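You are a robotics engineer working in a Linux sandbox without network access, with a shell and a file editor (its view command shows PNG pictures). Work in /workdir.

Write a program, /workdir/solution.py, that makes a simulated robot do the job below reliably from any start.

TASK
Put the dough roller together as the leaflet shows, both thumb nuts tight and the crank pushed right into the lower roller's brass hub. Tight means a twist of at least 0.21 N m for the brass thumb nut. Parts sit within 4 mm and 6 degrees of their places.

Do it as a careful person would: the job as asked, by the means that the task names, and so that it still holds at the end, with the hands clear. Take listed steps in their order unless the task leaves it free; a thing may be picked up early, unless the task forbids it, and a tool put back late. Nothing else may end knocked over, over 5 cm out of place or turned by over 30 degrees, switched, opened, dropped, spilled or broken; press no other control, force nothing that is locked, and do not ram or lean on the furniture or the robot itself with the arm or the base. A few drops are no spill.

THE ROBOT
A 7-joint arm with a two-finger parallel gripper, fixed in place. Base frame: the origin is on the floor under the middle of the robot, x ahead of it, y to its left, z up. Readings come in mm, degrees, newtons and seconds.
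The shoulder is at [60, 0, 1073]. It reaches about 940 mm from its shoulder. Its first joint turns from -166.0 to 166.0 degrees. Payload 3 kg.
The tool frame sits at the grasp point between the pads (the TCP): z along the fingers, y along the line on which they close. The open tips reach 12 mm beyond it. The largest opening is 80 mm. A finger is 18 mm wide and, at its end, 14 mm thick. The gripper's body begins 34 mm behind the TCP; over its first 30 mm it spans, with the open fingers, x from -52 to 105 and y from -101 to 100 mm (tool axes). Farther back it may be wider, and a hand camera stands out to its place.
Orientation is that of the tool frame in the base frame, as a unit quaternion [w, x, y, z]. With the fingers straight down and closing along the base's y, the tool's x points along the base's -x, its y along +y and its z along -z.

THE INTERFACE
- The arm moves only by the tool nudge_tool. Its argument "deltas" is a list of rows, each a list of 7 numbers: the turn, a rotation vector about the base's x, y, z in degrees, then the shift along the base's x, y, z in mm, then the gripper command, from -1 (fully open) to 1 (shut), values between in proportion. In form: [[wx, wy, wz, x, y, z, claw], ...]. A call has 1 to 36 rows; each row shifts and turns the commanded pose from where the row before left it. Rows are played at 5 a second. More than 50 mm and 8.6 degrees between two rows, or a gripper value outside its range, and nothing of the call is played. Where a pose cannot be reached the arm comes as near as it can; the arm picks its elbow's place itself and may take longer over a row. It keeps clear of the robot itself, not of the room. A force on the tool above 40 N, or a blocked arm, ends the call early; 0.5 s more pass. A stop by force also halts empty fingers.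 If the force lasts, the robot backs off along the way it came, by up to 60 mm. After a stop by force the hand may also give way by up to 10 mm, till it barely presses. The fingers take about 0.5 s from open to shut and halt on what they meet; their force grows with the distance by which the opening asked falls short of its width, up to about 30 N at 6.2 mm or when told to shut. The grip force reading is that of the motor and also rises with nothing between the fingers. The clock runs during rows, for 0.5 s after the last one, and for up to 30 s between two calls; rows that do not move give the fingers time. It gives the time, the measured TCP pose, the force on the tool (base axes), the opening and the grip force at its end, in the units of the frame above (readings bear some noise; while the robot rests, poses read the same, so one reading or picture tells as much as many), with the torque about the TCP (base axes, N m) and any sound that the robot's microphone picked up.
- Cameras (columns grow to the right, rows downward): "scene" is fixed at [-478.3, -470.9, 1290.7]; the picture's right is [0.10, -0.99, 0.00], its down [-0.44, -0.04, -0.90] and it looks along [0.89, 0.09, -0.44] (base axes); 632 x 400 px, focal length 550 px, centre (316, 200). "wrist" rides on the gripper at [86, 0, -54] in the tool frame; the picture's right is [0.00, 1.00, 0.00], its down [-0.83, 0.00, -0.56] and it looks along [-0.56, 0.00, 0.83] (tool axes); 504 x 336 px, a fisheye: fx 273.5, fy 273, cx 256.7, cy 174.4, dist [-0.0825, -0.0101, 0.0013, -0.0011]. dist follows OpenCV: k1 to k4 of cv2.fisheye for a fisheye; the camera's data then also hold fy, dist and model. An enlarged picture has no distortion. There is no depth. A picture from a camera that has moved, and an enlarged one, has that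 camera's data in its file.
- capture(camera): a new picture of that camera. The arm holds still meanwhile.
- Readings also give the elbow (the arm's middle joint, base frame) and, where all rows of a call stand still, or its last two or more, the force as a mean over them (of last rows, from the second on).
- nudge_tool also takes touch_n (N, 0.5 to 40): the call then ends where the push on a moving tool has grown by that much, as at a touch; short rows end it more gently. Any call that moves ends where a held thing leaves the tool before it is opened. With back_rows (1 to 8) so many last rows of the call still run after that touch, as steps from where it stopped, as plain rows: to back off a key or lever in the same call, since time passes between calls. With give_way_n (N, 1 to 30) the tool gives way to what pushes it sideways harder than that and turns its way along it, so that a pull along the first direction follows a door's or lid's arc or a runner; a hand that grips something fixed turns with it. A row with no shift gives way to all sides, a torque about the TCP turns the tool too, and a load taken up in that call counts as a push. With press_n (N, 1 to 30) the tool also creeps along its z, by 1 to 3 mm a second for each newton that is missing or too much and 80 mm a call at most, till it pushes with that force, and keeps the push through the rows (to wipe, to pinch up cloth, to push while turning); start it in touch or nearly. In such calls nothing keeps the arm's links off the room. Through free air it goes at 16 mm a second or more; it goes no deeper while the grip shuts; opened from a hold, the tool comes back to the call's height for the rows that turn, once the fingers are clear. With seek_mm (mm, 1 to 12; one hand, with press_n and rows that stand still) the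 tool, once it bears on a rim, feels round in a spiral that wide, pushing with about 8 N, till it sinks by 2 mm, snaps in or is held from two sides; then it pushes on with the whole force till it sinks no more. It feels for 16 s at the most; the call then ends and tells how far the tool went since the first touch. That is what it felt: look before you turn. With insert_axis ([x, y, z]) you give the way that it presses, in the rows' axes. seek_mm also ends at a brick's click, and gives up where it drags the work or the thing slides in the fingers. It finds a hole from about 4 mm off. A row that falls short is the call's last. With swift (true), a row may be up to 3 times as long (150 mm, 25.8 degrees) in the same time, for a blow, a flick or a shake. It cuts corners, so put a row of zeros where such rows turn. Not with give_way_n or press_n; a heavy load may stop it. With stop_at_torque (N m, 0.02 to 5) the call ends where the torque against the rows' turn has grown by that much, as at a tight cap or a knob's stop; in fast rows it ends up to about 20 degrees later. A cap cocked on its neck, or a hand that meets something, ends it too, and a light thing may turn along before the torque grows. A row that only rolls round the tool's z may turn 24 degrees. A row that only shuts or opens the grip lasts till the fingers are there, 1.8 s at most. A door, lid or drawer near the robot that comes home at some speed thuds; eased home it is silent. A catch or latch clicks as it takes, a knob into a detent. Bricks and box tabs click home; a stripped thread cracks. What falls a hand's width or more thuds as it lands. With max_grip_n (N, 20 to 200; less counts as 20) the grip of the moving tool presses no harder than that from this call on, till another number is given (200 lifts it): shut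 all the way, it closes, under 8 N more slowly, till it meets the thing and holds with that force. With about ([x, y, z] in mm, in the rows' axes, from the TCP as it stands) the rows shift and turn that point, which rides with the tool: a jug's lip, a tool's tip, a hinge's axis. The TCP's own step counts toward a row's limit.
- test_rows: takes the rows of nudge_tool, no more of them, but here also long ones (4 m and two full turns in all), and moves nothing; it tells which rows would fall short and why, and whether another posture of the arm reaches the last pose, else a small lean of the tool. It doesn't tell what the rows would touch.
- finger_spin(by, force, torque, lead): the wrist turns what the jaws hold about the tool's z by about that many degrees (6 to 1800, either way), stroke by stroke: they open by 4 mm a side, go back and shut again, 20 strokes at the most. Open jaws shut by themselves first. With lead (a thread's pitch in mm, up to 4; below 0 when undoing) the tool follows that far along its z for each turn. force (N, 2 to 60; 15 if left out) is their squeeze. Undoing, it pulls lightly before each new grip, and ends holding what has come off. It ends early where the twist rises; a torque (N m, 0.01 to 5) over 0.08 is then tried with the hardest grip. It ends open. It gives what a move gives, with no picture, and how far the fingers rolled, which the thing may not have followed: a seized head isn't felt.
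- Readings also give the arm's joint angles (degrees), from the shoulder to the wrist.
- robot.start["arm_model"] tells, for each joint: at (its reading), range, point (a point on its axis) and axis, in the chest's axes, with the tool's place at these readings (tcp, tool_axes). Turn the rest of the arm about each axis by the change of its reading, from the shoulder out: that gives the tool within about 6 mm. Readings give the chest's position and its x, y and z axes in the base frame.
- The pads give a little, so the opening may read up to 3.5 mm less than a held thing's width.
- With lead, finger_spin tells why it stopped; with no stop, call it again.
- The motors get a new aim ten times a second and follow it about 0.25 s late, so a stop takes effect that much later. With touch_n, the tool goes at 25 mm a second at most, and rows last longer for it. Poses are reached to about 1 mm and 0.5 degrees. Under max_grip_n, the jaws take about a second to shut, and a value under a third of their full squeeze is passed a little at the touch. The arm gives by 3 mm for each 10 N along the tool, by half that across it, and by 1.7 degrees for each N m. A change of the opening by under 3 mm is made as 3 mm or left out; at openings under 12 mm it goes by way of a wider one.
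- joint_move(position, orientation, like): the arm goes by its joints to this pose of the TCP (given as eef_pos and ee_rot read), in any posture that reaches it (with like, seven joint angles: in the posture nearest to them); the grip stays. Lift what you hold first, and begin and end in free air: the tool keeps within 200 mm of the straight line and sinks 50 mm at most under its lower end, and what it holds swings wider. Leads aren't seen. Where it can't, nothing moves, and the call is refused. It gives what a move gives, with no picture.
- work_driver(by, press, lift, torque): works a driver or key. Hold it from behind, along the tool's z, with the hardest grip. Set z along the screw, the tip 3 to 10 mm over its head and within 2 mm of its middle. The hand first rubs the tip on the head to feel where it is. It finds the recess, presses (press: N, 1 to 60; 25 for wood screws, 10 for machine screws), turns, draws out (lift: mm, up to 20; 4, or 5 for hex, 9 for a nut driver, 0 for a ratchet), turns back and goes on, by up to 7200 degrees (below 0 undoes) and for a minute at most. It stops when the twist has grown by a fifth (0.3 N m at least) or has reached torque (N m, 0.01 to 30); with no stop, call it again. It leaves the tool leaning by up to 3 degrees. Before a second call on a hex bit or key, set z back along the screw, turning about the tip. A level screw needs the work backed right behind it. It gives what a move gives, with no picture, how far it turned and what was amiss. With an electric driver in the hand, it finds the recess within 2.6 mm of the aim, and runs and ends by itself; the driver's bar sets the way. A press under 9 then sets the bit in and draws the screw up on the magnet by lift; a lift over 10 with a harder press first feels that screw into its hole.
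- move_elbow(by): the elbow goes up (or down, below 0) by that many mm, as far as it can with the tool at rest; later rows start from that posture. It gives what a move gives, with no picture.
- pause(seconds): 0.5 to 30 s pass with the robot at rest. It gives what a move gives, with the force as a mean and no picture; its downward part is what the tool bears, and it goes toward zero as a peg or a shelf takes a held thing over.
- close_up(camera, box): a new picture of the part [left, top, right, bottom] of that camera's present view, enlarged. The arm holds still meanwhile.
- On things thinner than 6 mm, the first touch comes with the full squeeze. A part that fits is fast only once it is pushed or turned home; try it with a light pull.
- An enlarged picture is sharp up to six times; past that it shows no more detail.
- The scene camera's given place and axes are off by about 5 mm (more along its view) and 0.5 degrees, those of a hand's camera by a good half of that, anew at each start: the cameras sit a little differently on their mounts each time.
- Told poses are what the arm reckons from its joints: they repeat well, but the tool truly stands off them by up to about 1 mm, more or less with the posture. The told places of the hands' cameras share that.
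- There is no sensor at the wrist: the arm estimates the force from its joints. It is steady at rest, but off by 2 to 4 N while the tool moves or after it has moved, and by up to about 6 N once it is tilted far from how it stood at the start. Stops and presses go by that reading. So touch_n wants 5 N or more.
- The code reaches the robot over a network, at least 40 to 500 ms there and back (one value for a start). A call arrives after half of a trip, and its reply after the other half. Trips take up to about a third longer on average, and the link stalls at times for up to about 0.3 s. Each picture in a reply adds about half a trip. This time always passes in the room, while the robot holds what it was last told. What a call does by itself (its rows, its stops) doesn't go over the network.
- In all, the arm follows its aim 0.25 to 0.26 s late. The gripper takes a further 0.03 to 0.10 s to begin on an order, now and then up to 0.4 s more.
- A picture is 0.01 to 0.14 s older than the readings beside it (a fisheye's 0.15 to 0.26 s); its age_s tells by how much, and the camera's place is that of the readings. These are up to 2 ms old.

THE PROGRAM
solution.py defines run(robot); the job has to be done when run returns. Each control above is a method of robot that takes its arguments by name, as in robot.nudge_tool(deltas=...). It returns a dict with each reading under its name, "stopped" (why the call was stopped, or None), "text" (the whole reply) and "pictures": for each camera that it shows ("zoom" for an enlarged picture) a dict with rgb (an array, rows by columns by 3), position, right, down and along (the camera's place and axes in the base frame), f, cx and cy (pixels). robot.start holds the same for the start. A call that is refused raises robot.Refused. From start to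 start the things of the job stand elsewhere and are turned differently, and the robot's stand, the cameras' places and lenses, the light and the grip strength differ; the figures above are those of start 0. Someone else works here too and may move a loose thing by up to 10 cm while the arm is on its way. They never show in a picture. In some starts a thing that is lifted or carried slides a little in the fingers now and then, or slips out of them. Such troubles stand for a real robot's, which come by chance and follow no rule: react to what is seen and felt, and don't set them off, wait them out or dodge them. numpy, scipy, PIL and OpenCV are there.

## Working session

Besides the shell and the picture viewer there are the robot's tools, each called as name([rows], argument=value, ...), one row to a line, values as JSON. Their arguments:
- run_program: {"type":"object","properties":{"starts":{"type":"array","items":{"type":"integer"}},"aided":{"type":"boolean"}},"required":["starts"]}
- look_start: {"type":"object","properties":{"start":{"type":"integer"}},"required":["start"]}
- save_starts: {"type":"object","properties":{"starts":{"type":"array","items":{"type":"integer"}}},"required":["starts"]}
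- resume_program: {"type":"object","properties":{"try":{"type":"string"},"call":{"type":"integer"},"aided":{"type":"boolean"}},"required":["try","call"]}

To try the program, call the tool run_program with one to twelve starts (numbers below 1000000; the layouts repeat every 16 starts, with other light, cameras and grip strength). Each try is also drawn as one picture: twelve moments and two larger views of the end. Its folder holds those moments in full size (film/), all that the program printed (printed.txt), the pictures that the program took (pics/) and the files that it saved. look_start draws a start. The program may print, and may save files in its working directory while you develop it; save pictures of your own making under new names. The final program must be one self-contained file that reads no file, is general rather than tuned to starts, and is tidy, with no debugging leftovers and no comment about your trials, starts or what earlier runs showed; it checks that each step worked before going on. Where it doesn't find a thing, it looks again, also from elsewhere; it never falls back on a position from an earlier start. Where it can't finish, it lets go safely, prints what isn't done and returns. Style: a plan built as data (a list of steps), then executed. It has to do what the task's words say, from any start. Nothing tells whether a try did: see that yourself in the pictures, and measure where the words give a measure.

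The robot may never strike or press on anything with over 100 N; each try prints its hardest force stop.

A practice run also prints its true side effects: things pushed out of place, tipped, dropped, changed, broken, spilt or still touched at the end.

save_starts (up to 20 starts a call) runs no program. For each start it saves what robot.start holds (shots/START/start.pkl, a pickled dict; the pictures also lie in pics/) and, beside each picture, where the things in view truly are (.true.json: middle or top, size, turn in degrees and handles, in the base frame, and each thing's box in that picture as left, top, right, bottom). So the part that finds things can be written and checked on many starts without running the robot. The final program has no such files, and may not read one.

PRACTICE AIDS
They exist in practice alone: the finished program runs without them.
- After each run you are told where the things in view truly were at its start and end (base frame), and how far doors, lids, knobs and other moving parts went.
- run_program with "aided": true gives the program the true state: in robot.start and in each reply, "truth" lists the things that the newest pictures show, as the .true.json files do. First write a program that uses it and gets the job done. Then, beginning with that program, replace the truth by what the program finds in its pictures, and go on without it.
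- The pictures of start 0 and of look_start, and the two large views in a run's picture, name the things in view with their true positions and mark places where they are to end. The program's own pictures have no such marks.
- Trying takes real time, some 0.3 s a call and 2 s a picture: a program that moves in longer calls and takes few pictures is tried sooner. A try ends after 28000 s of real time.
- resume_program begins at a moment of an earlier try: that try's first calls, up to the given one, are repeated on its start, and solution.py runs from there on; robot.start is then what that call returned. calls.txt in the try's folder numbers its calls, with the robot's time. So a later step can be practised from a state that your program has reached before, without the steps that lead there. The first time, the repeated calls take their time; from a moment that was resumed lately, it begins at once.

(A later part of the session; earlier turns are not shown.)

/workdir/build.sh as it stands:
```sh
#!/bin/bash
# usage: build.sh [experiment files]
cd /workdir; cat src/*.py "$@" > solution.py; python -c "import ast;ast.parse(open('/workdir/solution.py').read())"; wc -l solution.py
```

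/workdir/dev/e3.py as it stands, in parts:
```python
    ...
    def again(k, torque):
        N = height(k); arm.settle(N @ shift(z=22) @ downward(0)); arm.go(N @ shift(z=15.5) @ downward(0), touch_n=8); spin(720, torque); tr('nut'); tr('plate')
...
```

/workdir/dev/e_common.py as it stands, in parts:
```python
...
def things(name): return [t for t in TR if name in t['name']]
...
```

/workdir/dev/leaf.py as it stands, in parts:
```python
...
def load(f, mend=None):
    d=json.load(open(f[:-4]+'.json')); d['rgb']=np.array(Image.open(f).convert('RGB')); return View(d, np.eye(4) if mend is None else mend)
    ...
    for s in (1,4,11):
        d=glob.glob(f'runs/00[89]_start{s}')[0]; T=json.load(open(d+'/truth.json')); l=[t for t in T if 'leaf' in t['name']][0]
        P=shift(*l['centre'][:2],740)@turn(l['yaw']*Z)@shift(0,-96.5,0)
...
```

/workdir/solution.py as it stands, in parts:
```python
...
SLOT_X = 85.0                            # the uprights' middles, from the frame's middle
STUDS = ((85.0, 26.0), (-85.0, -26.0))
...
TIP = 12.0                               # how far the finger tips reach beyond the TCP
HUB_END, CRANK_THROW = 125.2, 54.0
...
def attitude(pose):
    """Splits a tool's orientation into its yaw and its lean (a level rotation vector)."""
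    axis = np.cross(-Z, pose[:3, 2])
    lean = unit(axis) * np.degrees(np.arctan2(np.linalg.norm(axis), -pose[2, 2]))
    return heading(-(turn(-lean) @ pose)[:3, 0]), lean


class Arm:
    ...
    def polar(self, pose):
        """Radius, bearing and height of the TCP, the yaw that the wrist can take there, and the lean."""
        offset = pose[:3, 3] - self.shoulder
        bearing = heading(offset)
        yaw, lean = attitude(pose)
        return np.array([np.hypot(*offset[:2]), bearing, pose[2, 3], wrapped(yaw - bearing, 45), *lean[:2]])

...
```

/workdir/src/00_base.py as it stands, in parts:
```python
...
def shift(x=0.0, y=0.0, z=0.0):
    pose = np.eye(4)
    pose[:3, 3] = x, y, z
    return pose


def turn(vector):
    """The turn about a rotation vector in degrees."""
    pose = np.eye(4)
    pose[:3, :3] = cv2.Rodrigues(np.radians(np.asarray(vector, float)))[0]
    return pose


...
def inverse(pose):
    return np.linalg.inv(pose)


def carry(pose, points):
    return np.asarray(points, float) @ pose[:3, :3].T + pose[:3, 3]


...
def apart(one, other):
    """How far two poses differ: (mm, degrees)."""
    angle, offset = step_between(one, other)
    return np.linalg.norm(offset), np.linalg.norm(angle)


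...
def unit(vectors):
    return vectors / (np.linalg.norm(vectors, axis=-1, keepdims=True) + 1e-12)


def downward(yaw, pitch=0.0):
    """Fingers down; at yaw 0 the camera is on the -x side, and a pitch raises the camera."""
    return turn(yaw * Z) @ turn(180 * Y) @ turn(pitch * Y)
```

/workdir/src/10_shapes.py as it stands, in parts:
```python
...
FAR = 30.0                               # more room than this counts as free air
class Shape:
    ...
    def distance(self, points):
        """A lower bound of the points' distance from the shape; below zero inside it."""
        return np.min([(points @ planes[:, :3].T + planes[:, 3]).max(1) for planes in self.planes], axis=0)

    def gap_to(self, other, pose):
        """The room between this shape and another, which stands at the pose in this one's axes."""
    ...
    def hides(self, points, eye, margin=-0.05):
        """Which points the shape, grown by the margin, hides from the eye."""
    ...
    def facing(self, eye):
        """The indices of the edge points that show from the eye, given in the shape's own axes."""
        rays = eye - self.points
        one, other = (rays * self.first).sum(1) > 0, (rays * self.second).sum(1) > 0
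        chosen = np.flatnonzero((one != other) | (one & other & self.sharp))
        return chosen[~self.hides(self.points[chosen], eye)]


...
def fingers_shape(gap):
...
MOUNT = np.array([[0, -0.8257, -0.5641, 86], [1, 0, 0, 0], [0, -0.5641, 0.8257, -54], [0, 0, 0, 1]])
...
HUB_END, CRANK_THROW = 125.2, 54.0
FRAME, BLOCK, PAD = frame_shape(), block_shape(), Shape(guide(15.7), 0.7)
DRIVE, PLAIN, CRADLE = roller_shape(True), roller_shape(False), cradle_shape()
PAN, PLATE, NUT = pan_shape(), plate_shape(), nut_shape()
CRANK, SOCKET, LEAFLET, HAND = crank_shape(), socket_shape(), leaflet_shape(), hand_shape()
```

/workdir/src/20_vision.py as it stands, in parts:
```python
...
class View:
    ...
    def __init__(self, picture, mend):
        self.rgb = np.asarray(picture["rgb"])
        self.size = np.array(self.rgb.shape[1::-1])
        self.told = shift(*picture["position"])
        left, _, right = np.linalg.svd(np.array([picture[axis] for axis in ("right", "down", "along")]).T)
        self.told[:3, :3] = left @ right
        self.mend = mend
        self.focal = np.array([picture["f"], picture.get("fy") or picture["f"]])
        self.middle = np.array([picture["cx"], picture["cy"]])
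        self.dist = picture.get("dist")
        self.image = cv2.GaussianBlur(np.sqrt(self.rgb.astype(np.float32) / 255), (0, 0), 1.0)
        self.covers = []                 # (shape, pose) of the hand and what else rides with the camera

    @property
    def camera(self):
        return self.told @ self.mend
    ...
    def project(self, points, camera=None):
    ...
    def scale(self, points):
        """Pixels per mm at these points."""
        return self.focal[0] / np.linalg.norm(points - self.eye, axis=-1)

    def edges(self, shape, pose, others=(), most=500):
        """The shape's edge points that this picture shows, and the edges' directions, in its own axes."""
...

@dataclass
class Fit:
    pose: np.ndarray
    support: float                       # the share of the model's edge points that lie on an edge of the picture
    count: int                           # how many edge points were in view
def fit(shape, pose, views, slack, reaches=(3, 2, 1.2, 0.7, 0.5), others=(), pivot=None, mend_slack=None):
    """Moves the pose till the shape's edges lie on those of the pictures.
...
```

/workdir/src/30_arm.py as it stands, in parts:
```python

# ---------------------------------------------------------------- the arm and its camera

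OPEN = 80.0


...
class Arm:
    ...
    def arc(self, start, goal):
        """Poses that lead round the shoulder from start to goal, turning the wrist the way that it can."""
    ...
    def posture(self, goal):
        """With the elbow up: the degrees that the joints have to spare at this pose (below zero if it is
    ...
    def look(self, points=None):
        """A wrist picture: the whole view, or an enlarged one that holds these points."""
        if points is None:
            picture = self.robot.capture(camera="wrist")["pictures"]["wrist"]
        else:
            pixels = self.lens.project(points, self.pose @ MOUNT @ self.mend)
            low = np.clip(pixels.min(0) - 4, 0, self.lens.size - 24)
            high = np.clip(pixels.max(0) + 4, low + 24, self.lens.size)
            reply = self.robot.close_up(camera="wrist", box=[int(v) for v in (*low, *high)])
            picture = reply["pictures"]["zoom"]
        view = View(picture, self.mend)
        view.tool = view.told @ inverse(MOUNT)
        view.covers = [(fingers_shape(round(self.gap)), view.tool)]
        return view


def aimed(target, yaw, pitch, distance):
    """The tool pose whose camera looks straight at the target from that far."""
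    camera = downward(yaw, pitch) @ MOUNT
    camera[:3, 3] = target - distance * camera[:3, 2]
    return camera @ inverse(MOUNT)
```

View /tmp/a.png

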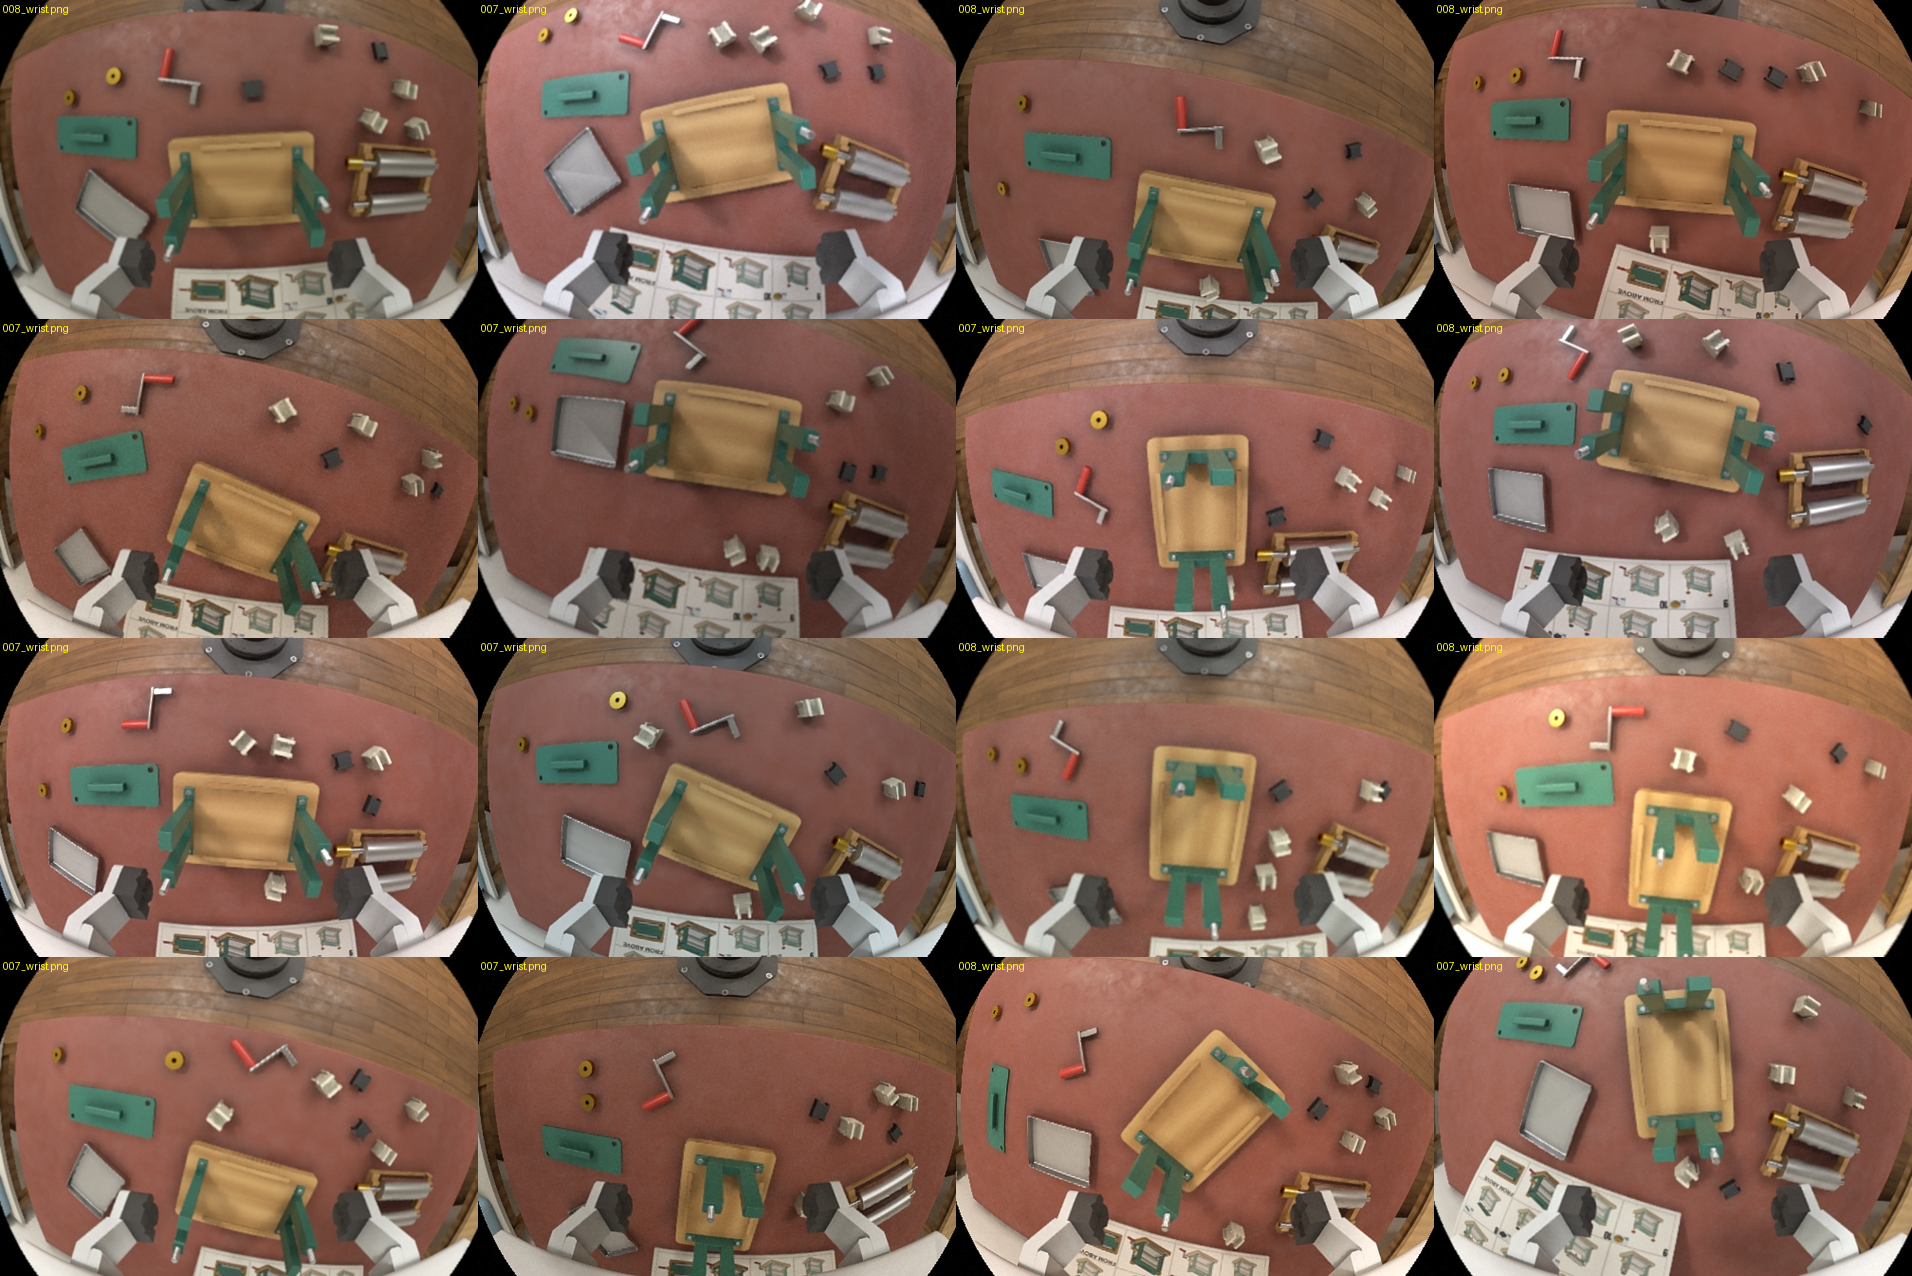

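```bash
cd /workdir && python - <<'E'
s=open('src/20_vision.py').read()
s=s.replace('''        self.covers = []                 # (shape, pose) of the hand and what else rides with the camera
''','''        self.covers = []                 # (shape, pose) of the hand and what else rides with the camera
        self.tool = self.told @ inverse(MOUNT)
        self.edge_maps = {}
''')
s=s.replace('''

@dataclass
class Fit:''','''
    def edginess(self, pixels, normals, reach):
        """How clear an edge with each normal lies within reach of each pixel (0 to 1)."""
        if reach not in self.edge_maps:
            right, down = (cv2.Sobel(self.image, -1, dx, 1 - dx, scale=1 / 8) for dx in (1, 0))
            change = [np.linalg.norm(right * np.cos(a) + down * np.sin(a), axis=2) for a in np.arange(8) * np.pi / 8]
            disc = cv2.getStructuringElement(cv2.MORPH_ELLIPSE, (2 * reach - 1,) * 2)
            clear = [np.tanh(np.maximum(change[k] - 1.5 * change[k - 4] - 0.002, 0) / 0.015) for k in range(8)]
            self.edge_maps[reach] = np.array([cv2.GaussianBlur(cv2.dilate(one.astype(np.float32), disc), (0, 0),
                                                               0.5 * reach) for one in clear])
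        way = np.rint(np.arctan2(normals[:, 1], normals[:, 0]) * 8 / np.pi).astype(int) % 8
        at = np.clip(np.rint(pixels).astype(int), 0, self.size - 1)
        return self.edge_maps[reach][way, at[..., 1], at[..., 0]]


@dataclass
class Fit:''')
s=s.replace('''

# ---------------------------------------------------------------- the arm and its camera
''','')
s=s.split('OPEN = 80.0')[0] if 'OPEN = 80.0' in s else s
s=s.rstrip()+'''


def lattice(spans, step):
    """All points of a grid round zero that reaches as far as the spans."""
    axes = [step * np.arange(-(span // step), span // step + 1) for span in spans]
    return np.array(np.meshgrid(*axes)).reshape(len(axes), -1).T


def locate(shape, pose, views, spans, others=(), pivot=None, step=1.0, tries=3):
    """Finds a shape that may be off its pose by the spans, along and about the pivot's axes.

    The default pivot is the shape's middle with the base's axes. The likeliest poses of a grid are fitted.
    """
    pivot = shift(*carry(pose, shape.middle)) if pivot is None else pivot
    spans, rest = np.array(spans, float), inverse(pivot) @ pose
    offsets = lattice(spans[:3], step) @ pivot[:3, :3].T
    guesses = []
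    for angles in lattice(spans[3:], np.degrees(2 * step / shape.radius)):
        turned = pivot @ turn(angles) @ rest
        scores = []
        for view in views:
            points, tangents = view.edges(shape, turned, others, most=150)
            if len(points) > 5:
                points = carry(turned, points)
                _, normals = view.across(points, tangents @ turned[:3, :3].T)
                reach = max(1, round(0.6 * step * view.scale(pivot[:3, 3])))
                scores.append(view.edginess(view.project(points + offsets[:, None]), normals, reach))
        if scores:
            scores = np.hstack(scores).mean(1)
            guesses += [(scores[k], shift(*offsets[k]) @ turned) for k in np.argsort(-scores)[:12]]
    starts = []
    for _, guess in sorted(guesses, key=lambda one: -one[0]):
        corners = carry(guess, shape.corners)
        if len(starts) < tries and all(abs(corners - carry(one, shape.corners)).max() > 2.5 * step for one in starts):
            starts.append(guess)
    reaches = [reach for reach in (6, 4, 2.5, 1.6, 1.0, 0.7, 0.5, 0.5) if reach < 2 * step]
    fits = [fit(shape, start, views, np.minimum(spans / 2, 5), reaches, others, pivot) for start in starts]
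    return max(fits, key=lambda one: one.support, default=Fit(pose, 0.0, 0))
'''
open('src/20_vision.py','w').write(s)
s=open('src/30_arm.py').read()
s=s.replace("        view.tool = view.told @ inverse(MOUNT)\n","")
open('src/30_arm.py','w').write(s)
E
head -8 src/30_arm.py
cat > src/40_world.py <<'E'


# ---------------------------------------------------------------- the things and the room between them

SAME = np.eye(4)
HALF_TURNS = (SAME, turn(180 * Z))
PITCHES = (0, 8, -8, 16, -16, 24, 32)


def grasps(places, yaws, best=0, rolls=(0,)):
    """Tool poses in a part's axes, each with a cost that grows with its lean from the best pitch."""
    return [((abs(pitch - best) + abs(roll)) / 8, shift(*place) @ turn(roll * X) @ downward(yaw, pitch))
            for place in places for yaw in yaws for pitch in PITCHES for roll in rolls]


@dataclass(eq=False)
class Kind:
    name: str
    shape: Shape
    count: int = 1
    width: float = 0.0                   # the jaws' gap when they hold it
    grasps: list = ()
    twins: tuple = HALF_TURNS            # the turns that leave it the same
    play: tuple = (10, 1.5, 8, 1, 16, 1)   # how far it may have slid in the jaws, in the tool's axes


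ROLLS = (0, 10, -10, 20, -20, 30, -30)
KINDS = {kind.name: kind for kind in (
    Kind("frame", FRAME),
    Kind("leaflet", LEAFLET, twins=(SAME,)),
    Kind("cradle", CRADLE),
    Kind("flour pan", PAN, 1, 2.5, grasps([(0, 54, 19), (0, -54, 19)], (0, 180)), play=(8, 2, 5, 8, 8, 2)),
    Kind("bearing block", BLOCK, 4, 24.8, grasps([(0, 0, 42)], (90, -90))),
    Kind("drive roller", DRIVE, 1, 44.4, grasps([(0, 0, 3)], (0, 180), 12, ROLLS),
         tuple(turn(roll * X) for roll in ROLLS)),
    Kind("plain roller", PLAIN, 1, 44.4, grasps([(0, 0, 3)], (0, 180), 6, ROLLS),
         tuple(turn(roll * X) @ half for roll in ROLLS for half in HALF_TURNS)),
    Kind("pressure pad", PAD, 2, 24.2, grasps([(0, 0, 20)], (90, -90))),
    Kind("bridge plate", PLATE, 1, 13.8, grasps([(0, 0, 20)], (0, 180))),
    Kind("thumb nut", NUT, 2, 28.8, grasps([(0, 0, 16)], range(0, 360, 30)),
         tuple(turn(yaw * Z) for yaw in range(0, 360, 30)), (8, 1.5, 6, 1, 16, 0)),
    Kind("crank", CRANK, 1, 15.0, grasps([(52, CRANK_THROW, 5)], (0, 180), 0, ROLLS[:5]),
         tuple(turn(roll * X) for roll in range(0, 360, 90)), (8, 1.5, 6, 14, 10, 1)),
)}


@dataclass(eq=False)
class Thing:
    kind: Kind
    pose: np.ndarray
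    doubt: float = 3.0                   # how far off its pose may be
    seat: np.ndarray = None              # its place in the frame's axes, once it sits there

    @property
    def shape(self):
        return self.kind.shape

    @property
    def middle(self):
        return carry(self.pose, self.shape.middle)


class Trouble(Exception):
    """Something did not go as planned; the step has to be tried again."""


class World:
    """What stands where, and the ways that the hand can take between it."""

    CRUISE = 58.0                        # the hand travels above the height of the loose parts
    MARGIN = 12.0                        # and keeps this far from all else

    def __init__(self, arm):
        self.arm = arm
        self.table = None
        self.things = []

    def all(self, name):
        return [thing for thing in self.things if thing.kind.name == name]

    def loose(self, name):
        return [thing for thing in self.all(name) if thing.seat is None]

    @property
    def frame(self):
        return self.all("frame")[0]

    @property
    def built(self):
        return [thing for thing in self.things if thing.seat is not None]

    def move_frame(self, pose):
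        for thing in self.built:
            thing.pose = pose @ thing.seat

    def near(self, place, but=None, reach=200):
        """(shape, pose) of the things that may hide something at this place."""
        return [(thing.shape, thing.pose) for thing in self.things
                if thing is not but and np.linalg.norm(thing.middle - place) < thing.shape.radius + reach]

    def room(self, bodies, things=None, floor=0.0):
        """The least room between these (shape, pose) and the things or the table."""
        least = FAR
        for shape, pose in bodies:
            corners = carry(pose, shape.corners)
            low, high = corners.min(0), corners.max(0)
            least = min(least, low[2] - self.table - floor)
            for thing in self.things if things is None else things:
                other = carry(thing.pose, thing.shape.corners)
                if np.maximum(other.min(0) - high, low - other.max(0)).max() - thing.doubt < least:
                    least = min(least, thing.shape.gap_to(shape, inverse(thing.pose) @ pose) - thing.doubt)
        return least

    def hand_room(self, tool, gap, things=None):
        return self.room([(HAND, tool), (fingers_shape(round(gap)), tool)], things)

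    def spare(self, tool):
        """The degrees that the joints have to spare at a pose; below zero where the arm can't be."""
        spare, middles, radii = self.arm.posture(tool)
        room = min([(thing.shape.distance(carry(inverse(thing.pose), middles)) - radii).min() - thing.doubt
                    for thing in self.things], default=FAR)
        return min(spare, room)

    def leg(self, pose, height, pull):
        """Poses that lead up from a pose to a height, drawn towards the shoulder where the reach ends."""
        poses, inward = [pose], unit((self.arm.shoulder - pose[:3, 3]) * (1, 1, 0))
        while poses[-1][2, 3] < height - 0.1:
            pose = shift(z=min(35, height - pose[2, 3])) @ pose
            for _ in range(8):
                if self.arm.posture(pose)[0] > 2:
                    break
                pose = shift(*(10 * inward)) @ pose
            poses.append(pose)
        return poses + [shift(*(part * inward)) @ pose for part in range(40, pull + 1, 40)]

    def route(self, goal, load=None):
        """The lowest clear way to a goal: up, round the shoulder and down. load is (shape, pose in the hand)."""
        start = self.arm.aim
        riders = [(HAND, SAME), (fingers_shape(round(self.arm.gap)), SAME)] + ([load] if load else [])

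        def room(tool, floor=0.0):
            return self.room([(shape, tool @ pose) for shape, pose in riders], floor=floor)

        def clear(poses, margin, floor=0.0):
            return all(room(pose, floor) > margin for pose in poses) and all(self.spare(pose) > 0 for pose in poses)

        ends = min(room(start), room(goal), 4.0) - 2.0
        if apart(start, goal)[0] < 15 and apart(start, goal)[1] < 15 and ends > 0:
            return [goal]
        lowest = max(start[2, 3], goal[2, 3])
        ways = [(rise + 1.5 * pull, rise, pull) for rise in range(0, 330, 22) for pull in (0, 40, 80, 160)]
        for _, rise, pull in sorted(ways):
            if lowest + rise < self.table + 420 or rise == 0:
                up, down = self.leg(start, lowest + rise, pull), self.leg(goal, lowest + rise, pull)
                across = self.arm.arc(up[-1], down[-1])
                if clear([up[-1]] + across, self.MARGIN, self.CRUISE - self.MARGIN) and clear(up[1:] + down[1:], ends):
                    return up[1:] + across + down[-2::-1]
        raise Trouble("no clear way for the arm")

    def viewpoints(self, shape, pose, yaw, pitch, distance, but=None):
        """Clear poses from which the camera sees a shape, those nearest to the wish and the best seen first."""
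        middle, lens, found = carry(pose, shape.middle), self.arm.lens, []
        others = self.near(middle, but)
        wishes = lattice((180, 30, 30), 30) * (1, 0.4, 1) + (0, 0, 30)
        costs = abs(wishes) @ (1 / 120, 1 / 40, 1 / 80)
        for k in np.argsort(costs):
            if found and costs[k] > min(cost for cost, _ in found):
                break
            tool = aimed(middle, *(wishes[k] + (yaw, pitch, distance)))
            if self.hand_room(tool, OPEN) > self.MARGIN + 3 and self.spare(tool) > 4:
                eye = (tool @ MOUNT)[:3, 3]
                points = carry(pose, shape.points[shape.facing(carry(inverse(pose), eye))][::4])
                hidden = np.zeros(len(points), bool)
                for other, place in others:
                    hidden |= other.hides(carry(inverse(place), points), carry(inverse(place), eye), -0.3)
                found.append((costs[k] + 4 * hidden.mean(), tool))
        if not found:
            raise Trouble("no place to look from")
        return min(found, key=lambda one: one[0])[1]
E
./build.sh
```

```text
# ---------------------------------------------------------------- the arm and its camera

OPEN = 80.0


def attitude(pose):
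    """Splits a tool's orientation into its yaw and its lean (a level rotation vector)."""
812 solution.py
```

```bash
cd /workdir && python - <<'E'
s=open('src/40_world.py').read()
s=s.replace("def viewpoints(self","def viewpoint(self").replace('"""Clear poses from which the camera sees a shape, those nearest to the wish and the best seen first."""','"""The clear tool pose nearest to a wished one from which the camera sees a shape well."""')
s+='''
    def taking(self, thing, grasp):
        """(cost, opening) of a grasp on a thing where it lies, or None if the hand doesn't get there."""
        tool = thing.pose @ grasp
        others = [other for other in self.things if other is not thing]
        if np.linalg.norm(attitude(tool)[1]) > 42:
            return None
        for cost, slack in ((0, 16), (1, 10)):
            opening = thing.kind.width + slack
            room = self.hand_room(tool, opening, others)
            if room > 1 + cost and self.hand_room(tool, opening, [Thing(thing.kind, thing.pose, 0.0)]) > 1.5:
                spare = min(self.spare(tool), self.spare(self.above(tool)))
                return (cost + max(0, 6 - room) / 2 + max(0, 15 - spare) / 5, opening) if spare > 2 else None
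        return None

    def above(self, tool):
        """Where the hand stops for a look on its way down to a grasp."""
        return shift(z=max(48, self.table + self.CRUISE + TIP + 10 - tool[2, 3])) @ tool

    def placing(self, step, grasp, limit=np.inf):
        """(cost, seat in the frame's axes, the distance from it at which the hand has to let go), or None."""
        kind, frame, best = KINDS[step.part], self.frame, None
        fitted = [frame] + self.built
        around = [thing for thing in self.things if thing not in fitted and thing.kind is not kind]
        way = frame.pose[:3, :3] @ step.way
        tools = [(frame.pose @ step.seat @ twin @ grasp, twin) for twin in kind.twins]
        costs = [abs(tool[2, 1]) * 6 + abs(self.arm.polar(tool)[3] - 45) / 200 for tool, _ in tools]
        for k in np.argsort(costs):
            tool, twin = tools[k]
            if costs[k] > limit or np.linalg.norm(attitude(tool)[1]) > 50:
                continue
            for short in np.arange(0, step.drop + 0.1, 1.5):
                if self.hand_room(shift(*(short * way)) @ tool, kind.width + 7, fitted) > 0:
                    ends = [shift(*(distance * way)) @ tool for distance in (short, step.hover)]
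                    room = min(self.hand_room(end, kind.width + 7, around) for end in ends)
                    room = min(room, self.room([(kind.shape, ends[1] @ inverse(grasp))], around))
                    spare = min(self.spare(end) for end in ends)
                    cost = costs[k] + short / 3 + max(0, 6 - room) / 2 + max(0, 15 - spare) / 5
                    if room > 0 and spare > 2 and cost < limit:
                        best, limit = (cost, step.seat @ twin, short), cost
                    break
        return best

    def choose(self, step):
        """The best (thing, grasp, opening) for a step, or None."""
        best, limit = None, np.inf
        for cost, grasp in sorted(KINDS[step.part].grasps, key=lambda one: one[0]):
            placing = self.placing(step, grasp, limit - cost) if cost < limit else None
            for thing in self.loose(step.part) if placing else ():
                taking = self.taking(thing, grasp)
                if taking and cost + placing[0] + taking[0] < limit:
                    best, limit = (thing, grasp, taking[1]), cost + placing[0] + taking[0]
        return best
'''
open('src/40_world.py','w').write(s)
E
cat > src/60_plan.py <<'E'


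# ---------------------------------------------------------------- the plan


@dataclass
class Step:
    text: str
    action: str                          # the method of Job that does it
    part: str = None
    seat: np.ndarray = None              # the part's place in the frame's axes
    hover: float = 0.0                   # the distance from the seat at which the part is still free
    drop: float = 0.0                    # the distance from the seat at which it may be let go
    way: tuple = (0, 0, 1)               # from the seat to where the part comes from


LOWER_AXLE, UPPER_AXLE, NUT_SEAT, SOCKET_DEPTH = 89.3, 136.3, 166.5, 25.5
PLAN = [
    Step("find the frame, the leaflet and the parts", "find_all"),
    Step("measure the frame", "measure_frame"),
    Step("flour pan onto the base", "put_in", "flour pan", shift(z=22), 142, 7),
    Step("first lower bearing block", "put_in", "bearing block", shift(SLOT_X, 0, 50.5), 112, 48),
    Step("second lower bearing block", "put_in", "bearing block", shift(-SLOT_X, 0, 50.5), 112, 48),
    Step("drive roller", "put_in", "drive roller", shift(z=LOWER_AXLE), 100, 3),
    Step("first upper bearing block", "put_in", "bearing block", shift(SLOT_X, 0, 97.5), 65, 6),
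    Step("second upper bearing block", "put_in", "bearing block", shift(-SLOT_X, 0, 97.5), 65, 6),
    Step("plain roller", "put_in", "plain roller", shift(z=UPPER_AXLE), 53, 3),
    Step("first pressure pad", "put_in", "pressure pad", shift(SLOT_X, 0, 144.5), 19, 9),
    Step("second pressure pad", "put_in", "pressure pad", shift(-SLOT_X, 0, 144.5), 19, 9),
    Step("bridge plate", "put_in", "bridge plate", shift(z=160.5), 28, 3),
    Step("first thumb nut", "put_in", "thumb nut", shift(*STUDS[0], NUT_SEAT + 7.3), 15, 2),
    Step("second thumb nut", "put_in", "thumb nut", shift(*STUDS[1], NUT_SEAT + 7.3), 15, 2),
    Step("tighten both thumb nuts", "tighten"),
    Step("crank into the brass hub", "put_crank", "crank", shift(HUB_END - SOCKET_DEPTH, 0, LOWER_AXLE),
         SOCKET_DEPTH + 7, 0, (1, 0, 0)),
]
E
cat > dev/off.py <<'E'
import sys; sys.path.insert(0,'/workdir')
import json, glob, pickle, time
from solution import *
np.set_printoptions(precision=1, suppress=True, linewidth=200)
NAMES={'dough roller frame':'frame','steel flour pan':'flour pan','cream bearing block':'bearing block','black pressure pad':'pressure pad','green bridge plate':'bridge plate','crank with a red handle':'crank','brass thumb nut':'thumb nut','wooden roller cradle':'cradle'}
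OFF={'drive roller':shift(-12.5,0,27.7),'plain roller':shift(0,0,27.7),'crank':shift(-42,-27,8),'leaflet':shift(0,-96.5,0)}
def true_things(T):
    out=[]
    for t in T:
        n=NAMES.get(t['name'],t['name'])
        if n in KINDS: out.append(Thing(KINDS[n], shift(*t['centre'][:2],740)@turn(t['yaw']*Z)@OFF.get(n,SAME), {'frame':.3,'leaflet':8}.get(n,3)))
    return out
def truth(s):
    T=json.load(open(glob.glob(f'/workdir/runs/00[89]_start{s}')[0]+'/truth.json'))
    for f in glob.glob(f'/workdir/shots/{s}/pics/*.true.json'):
        d=json.load(open(f)); d=d if isinstance(d,list) else d.get('things',[])
        for t in d:
            if not any(u['name']==t['name'] and np.linalg.norm(np.subtract(u['centre'],t['centre']))<5 for u in T): T.append(t)
    return T
class Fake:
    def __init__(s,n): s.start=pickle.load(open(f'/workdir/shots/{n}/start.pkl','rb'))
def world(s):
    w=World(Arm(Fake(s))); w.table=740; w.things=true_things(truth(s)); return w
E
cat > dev/t_plan.py <<'E'
from off import *
for s in map(int,sys.argv[1:]):
    w=world(s); arm=w.arm; t0=time.time(); print('start',s,len(w.things),'things', 'leaflet' if w.all('leaflet') else 'NO LEAFLET')
    for step in PLAN:
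        if not step.part: continue
        t=time.time(); c=w.choose(step)
        if not c: print('   NONE',step.text); continue
        th,g,op=c; pl=w.placing(step,g); tk=w.taking(th,g); t1=time.time()
        tool=th.pose@g; arm.gap=op
        try:
            r1=w.route(w.above(tool)); arm.aim=shift(z=30)@tool; arm.gap=th.kind.width; w.things.remove(th)
            goal=w.frame.pose@shift(*(step.hover*np.array(step.way)))@pl[1]@g
            r2=w.route(goal,(th.shape,inverse(g))); arm.aim=shift(z=30)@goal
            info='z1 %.0f z2 %.0f'%(max(p[2,3] for p in r1),max(p[2,3] for p in r2))
        except Trouble as e: info='TROUBLE '+str(e); arm.aim=arm.home_pose
        if th not in w.things: w.things.append(th)
        if pl[0]+tk[0]>(13 if 'lower' in step.text else 2.5) or 'TROU' in info or time.time()-t>4 or len(sys.argv)==2:
            print('   %-28s take %.1f open %.0f lean'%(step.text,tk[0],op),attitude(tool)[1],'place %.1f short %.1f'%(pl[0],pl[2]),info,'t %.1f %.1f'%(t1-t,time.time()-t1))
        th.seat=pl[1]; th.pose=w.frame.pose@pl[1]; th.doubt=.3
    print('  time',round(time.time()-t0))
E
./build.sh && cd dev && python t_plan.py 1
```

```text
901 solution.py
start 1 16 things leaflet
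   flour pan onto the base      take 0.0 open 18 lean [ 0.  0. -0.] place 0.3 short 0.0 z1 1102 z2 967 t 0.1 0.2
   first lower bearing block    take 0.0 open 41 lean [-15.8   2.2   0. ] place 12.6 short 37.5 z1 953 z2 988 t 1.8 0.3
   second lower bearing block   take 0.0 open 41 lean [ 6.4 -4.8  0. ] place 11.7 short 34.5 z1 974 z2 988 t 1.8 0.2
   drive roller                 take 1.9 open 60 lean [-6.7 -4.4  0. ] place 1.3 short 3.0 z1 974 z2 954 t 0.4 0.1
   first upper bearing block    take 1.2 open 41 lean [-0. -0.  0.] place 0.1 short 0.0 z1 962 z2 988 t 0.1 0.2
   second upper bearing block   take 2.2 open 41 lean [ 0.  0. -0.] place 0.2 short 0.0 z1 974 z2 988 t 0.1 0.1
   plain roller                 take 0.0 open 60 lean [ -1.3 -12.7   0. ] place 0.3 short 0.0 z1 974 z2 954 t 0.2 0.2
   first pressure pad           take 0.0 open 40 lean [ 0.  0. -0.] place 2.6 short 7.5 z1 962 z2 968 t 0.4 0.2
   second pressure pad          take 0.0 open 40 lean [ 0.  0. -0.] place 2.7 short 7.5 z1 954 z2 968 t 0.4 0.1
   bridge plate                 take 0.0 open 30 lean [-0. -0.  0.] place 0.3 short 0.0 z1 954 z2 970 t 0.0 0.2
   first thumb nut              take 1.0 open 45 lean [-0. -0.  0.] place 0.0 short 0.0 z1 978 z2 967 t 0.2 0.2
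   second thumb nut             take 1.1 open 45 lean [-0. -0.  0.] place 0.1 short 0.0 z1 975 z2 967 t 0.5 0.2
   NONE crank into the brass hub
  time 9
```

```bash
cd /workdir && python - <<'E'
s=open('src/40_world.py').read()
s=s.replace('''    def hand_room(self, tool, gap, things=None):
        return self.room([(HAND, tool), (fingers_shape(round(gap)), tool)], things)
''','''    def hand_room(self, tool, gap, things=None, floor=0.0):
        return self.room([(HAND, tool), (fingers_shape(round(gap)), tool)], things, floor)
''')
s=s.replace("room = self.hand_room(tool, opening, others)","room = self.hand_room(tool, opening, others, -FAR)")
s=s.replace("[Thing(thing.kind, thing.pose, 0.0)]) > 1.5","[Thing(thing.kind, thing.pose, 1.0)]) > 0.9")
s=s.replace("grasps([(52, CRANK_THROW, 5)], (0, 180), 0, ROLLS[:5])","grasps([(52, CRANK_THROW, 5), (52, CRANK_THROW, 7)], (0, 180))")
s=s.replace("grasps([(0, 0, 20)], (90, -90))","grasps([(0, 0, 21)], (90, -90))")
s=s.replace("(0, 180), 12, ROLLS","(0, 180), 16, ROLLS").replace("(0, 180), 6, ROLLS","(0, 180), 8, ROLLS")
open('src/40_world.py','w').write(s)
E
./build.sh && cd dev && (python t_plan.py 0 1 2 3 4 5 6 7 > /tmp/p1.txt & python t_plan.py 8 9 10 11 12 13 14 15 > /tmp/p2.txt; wait; cat /tmp/p1.txt /tmp/p2.txt)
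```

```text
901 solution.py
start 0 16 things leaflet
   drive roller                 take 2.1 open 60 lean [-5.8  5.6  0. ] place 1.2 short 3.0 z1 974 z2 954 t 0.8 0.2
  time 7
start 1 16 things leaflet
   drive roller                 take 3.1 open 60 lean [13.4  8.7 -0. ] place 0.6 short 0.0 z1 974 z2 954 t 0.7 0.2
  time 8
start 2 16 things leaflet
   flour pan onto the base      take 2.6 open 18 lean [ 6.7 -4.4  0. ] place 0.7 short 1.5 z1 1016 z2 967 t 0.5 0.1
   NONE drive roller
   NONE first upper bearing block
   NONE second upper bearing block
   NONE plain roller
  time 11
start 3 16 things leaflet
   drive roller                 take 1.9 open 60 lean [-6.2 -5.   0. ] place 1.2 short 3.0 z1 974 z2 954 t 0.6 0.1
   NONE second upper bearing block
  time 7
start 4 16 things leaflet
   drive roller                 take 2.2 open 60 lean [-6.4 -4.8  0. ] place 1.1 short 3.0 z1 974 z2 976 t 0.9 0.1
  time 7
start 5 16 things leaflet
   drive roller                 take 1.8 open 60 lean [-6.4 -4.8  0. ] place 1.2 short 3.0 z1 974 z2 954 t 0.6 0.1
   NONE second upper bearing block
   second pressure pad          take 0.9 open 40 lean [-15.4  18.4   0. ] place 3.3 short 9.0 z1 954 z2 968 t 0.5 0.1
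   crank into the brass hub     take 2.2 open 31 lean [-1.5  7.9  0. ] place 0.3 short 0.0 z1 975 z2 946 t 0.3 0.4
  time 7
start 6 15 things NO LEAFLET
   drive roller                 take 2.0 open 60 lean [ 5.8  5.6 -0. ] place 1.2 short 3.0 z1 974 z2 976 t 0.5 0.2
   NONE second upper bearing block
   NONE second pressure pad
  time 7
start 7 16 things leaflet
   drive roller                 take 1.8 open 60 lean [-4.2 -6.8  0. ] place 1.2 short 3.0 z1 974 z2 954 t 0.6 0.1
   second upper bearing block   take 2.2 open 41 lean [ 0. -0.  0.] place 0.3 short 0.0 z1 974 z2 988 t 0.2 0.1
   second pressure pad          take 0.5 open 40 lean [ 0.  0. -0.] place 2.3 short 6.0 z1 954 z2 968 t 0.4 0.1
   NONE crank into the brass hub
  time 7
start 8 16 things leaflet
   drive roller                 take 2.0 open 60 lean [-5.5 -5.9  0. ] place 1.7 short 3.0 z1 974 z2 976 t 0.9 0.3
  time 8
start 9 16 things leaflet
   drive roller                 take 2.8 open 60 lean [-15.3   4.7   0. ] place 0.1 short 0.0 z1 974 z2 976 t 0.4 0.1
   NONE second upper bearing block
  time 7
start 10 15 things NO LEAFLET
   drive roller                 take 1.8 open 60 lean [-7.  -3.9  0. ] place 1.3 short 3.0 z1 974 z2 976 t 0.6 0.2
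   second pressure pad          take 1.2 open 40 lean [-0. -0.  0.] place 2.2 short 6.0 z1 954 z2 968 t 0.4 0.2
  time 7
start 11 16 things leaflet
   drive roller                 take 2.0 open 60 lean [-6.9 -4.1  0. ] place 1.6 short 3.0 z1 974 z2 976 t 0.9 0.2
   NONE second upper bearing block
   NONE crank into the brass hub
  time 7
start 12 16 things leaflet
   drive roller                 take 2.3 open 60 lean [-5.4 -5.9  0. ] place 1.1 short 3.0 z1 974 z2 976 t 0.7 0.1
  time 7
start 13 16 things leaflet
   drive roller                 take 2.0 open 60 lean [ 3.   7.4 -0. ] place 1.6 short 3.0 z1 974 z2 976 t 0.8 0.4
   second pressure pad          take 0.0 open 40 lean [ 0. -0.  0.] place 2.8 short 6.0 z1 954 z2 968 t 0.3 0.2
  time 9
start 14 15 things NO LEAFLET
   drive roller                 take 2.0 open 60 lean [-5.2 -6.   0. ] place 1.4 short 3.0 z1 974 z2 976 t 0.6 0.2
   second pressure pad          take 0.9 open 40 lean [ 0. -0.  0.] place 2.0 short 6.0 z1 954 z2 968 t 0.3 0.1
  time 7
start 15 16 things leaflet
   drive roller                 take 2.2 open 60 lean [-8.   0.4  0. ] place 1.2 short 3.0 z1 974 z2 976 t 0.6 0.1
   first pressure pad           take 0.0 open 40 lean [ 0. -0.  0.] place 2.6 short 6.0 z1 962 z2 968 t 0.3 0.1
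   second pressure pad          take 1.9 open 40 lean [ 5.4  5.9 -0. ] place 2.2 short 6.0 z1 954 z2 968 t 0.5 0.2
   crank into the brass hub     take 2.4 open 31 lean [ 6.8 -4.2  0. ] place 2.6 short 0.0 TROUBLE no clear way for the arm t 0.3 6.8
  time 14
```

```bash
cd /workdir/dev && cat > t_map.py <<'E'
from off import *
ims=[]
for s in map(int,sys.argv[1:]):
    w=world(s); im=np.full((460,640,3),255,np.uint8)
    L=w.all('leaflet'); ref=L[0].pose if L else w.frame.pose@shift(0,200,0)
    def px(p): q=carry(inverse(ref),p); return np.c_[320+q[...,0].ravel()*.7,120-q[...,1].ravel()*.7].round().astype(np.int32)
    for k,t in enumerate(w.things):
        for so in t.shape.solids: cv2.polylines(im,[cv2.convexHull(px(carry(t.pose,so)))],True,(0,0,0))
        ok=''
        if t.kind.grasps:
            n=sum(w.taking(t,g) is not None for c,g in t.kind.grasps if abs(g[2,1])<.01); ok=str(n)
            if t.kind.name in('bearing block','pressure pad'):
                n2=sum(w.taking(t,g@turn(90*Z)) is not None for c,g in grasps([g[:3,3] for c,g in t.kind.grasps[:1]],(90,-90))[::7]); ok+='/%d'%n2
                if n<3: a=px(carry(t.pose,[[-102,0,0],[102,0,0]])); cv2.line(im,tuple(a[0]),tuple(a[1]),(255,0,0))
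            cv2.putText(im,ok,tuple(px(t.middle)[0]+(10,-10)),0,.5,(0,0,255),1,cv2.LINE_AA)
    a=px(carry(w.frame.pose,[[0,0,0],[182,0,0]])); cv2.arrowedLine(im,tuple(a[0]),tuple(a[1]),(0,160,0))
    cv2.circle(im,tuple(px(w.arm.shoulder)[0]),int(800*.7),(200,200,200)); cv2.putText(im,str(s),(5,20),0,.7,(0,0,0),2)
    ims.append(im)
while len(ims)%3: ims.append(ims[0]*0)
cv2.imwrite('/tmp/a.png',np.vstack([np.hstack(ims[k:k+3]) for k in range(0,len(ims),3)])); print('ok')
E
python t_map.py 2 3 5 6 7 9 11 15 13
```

```text
ok
```

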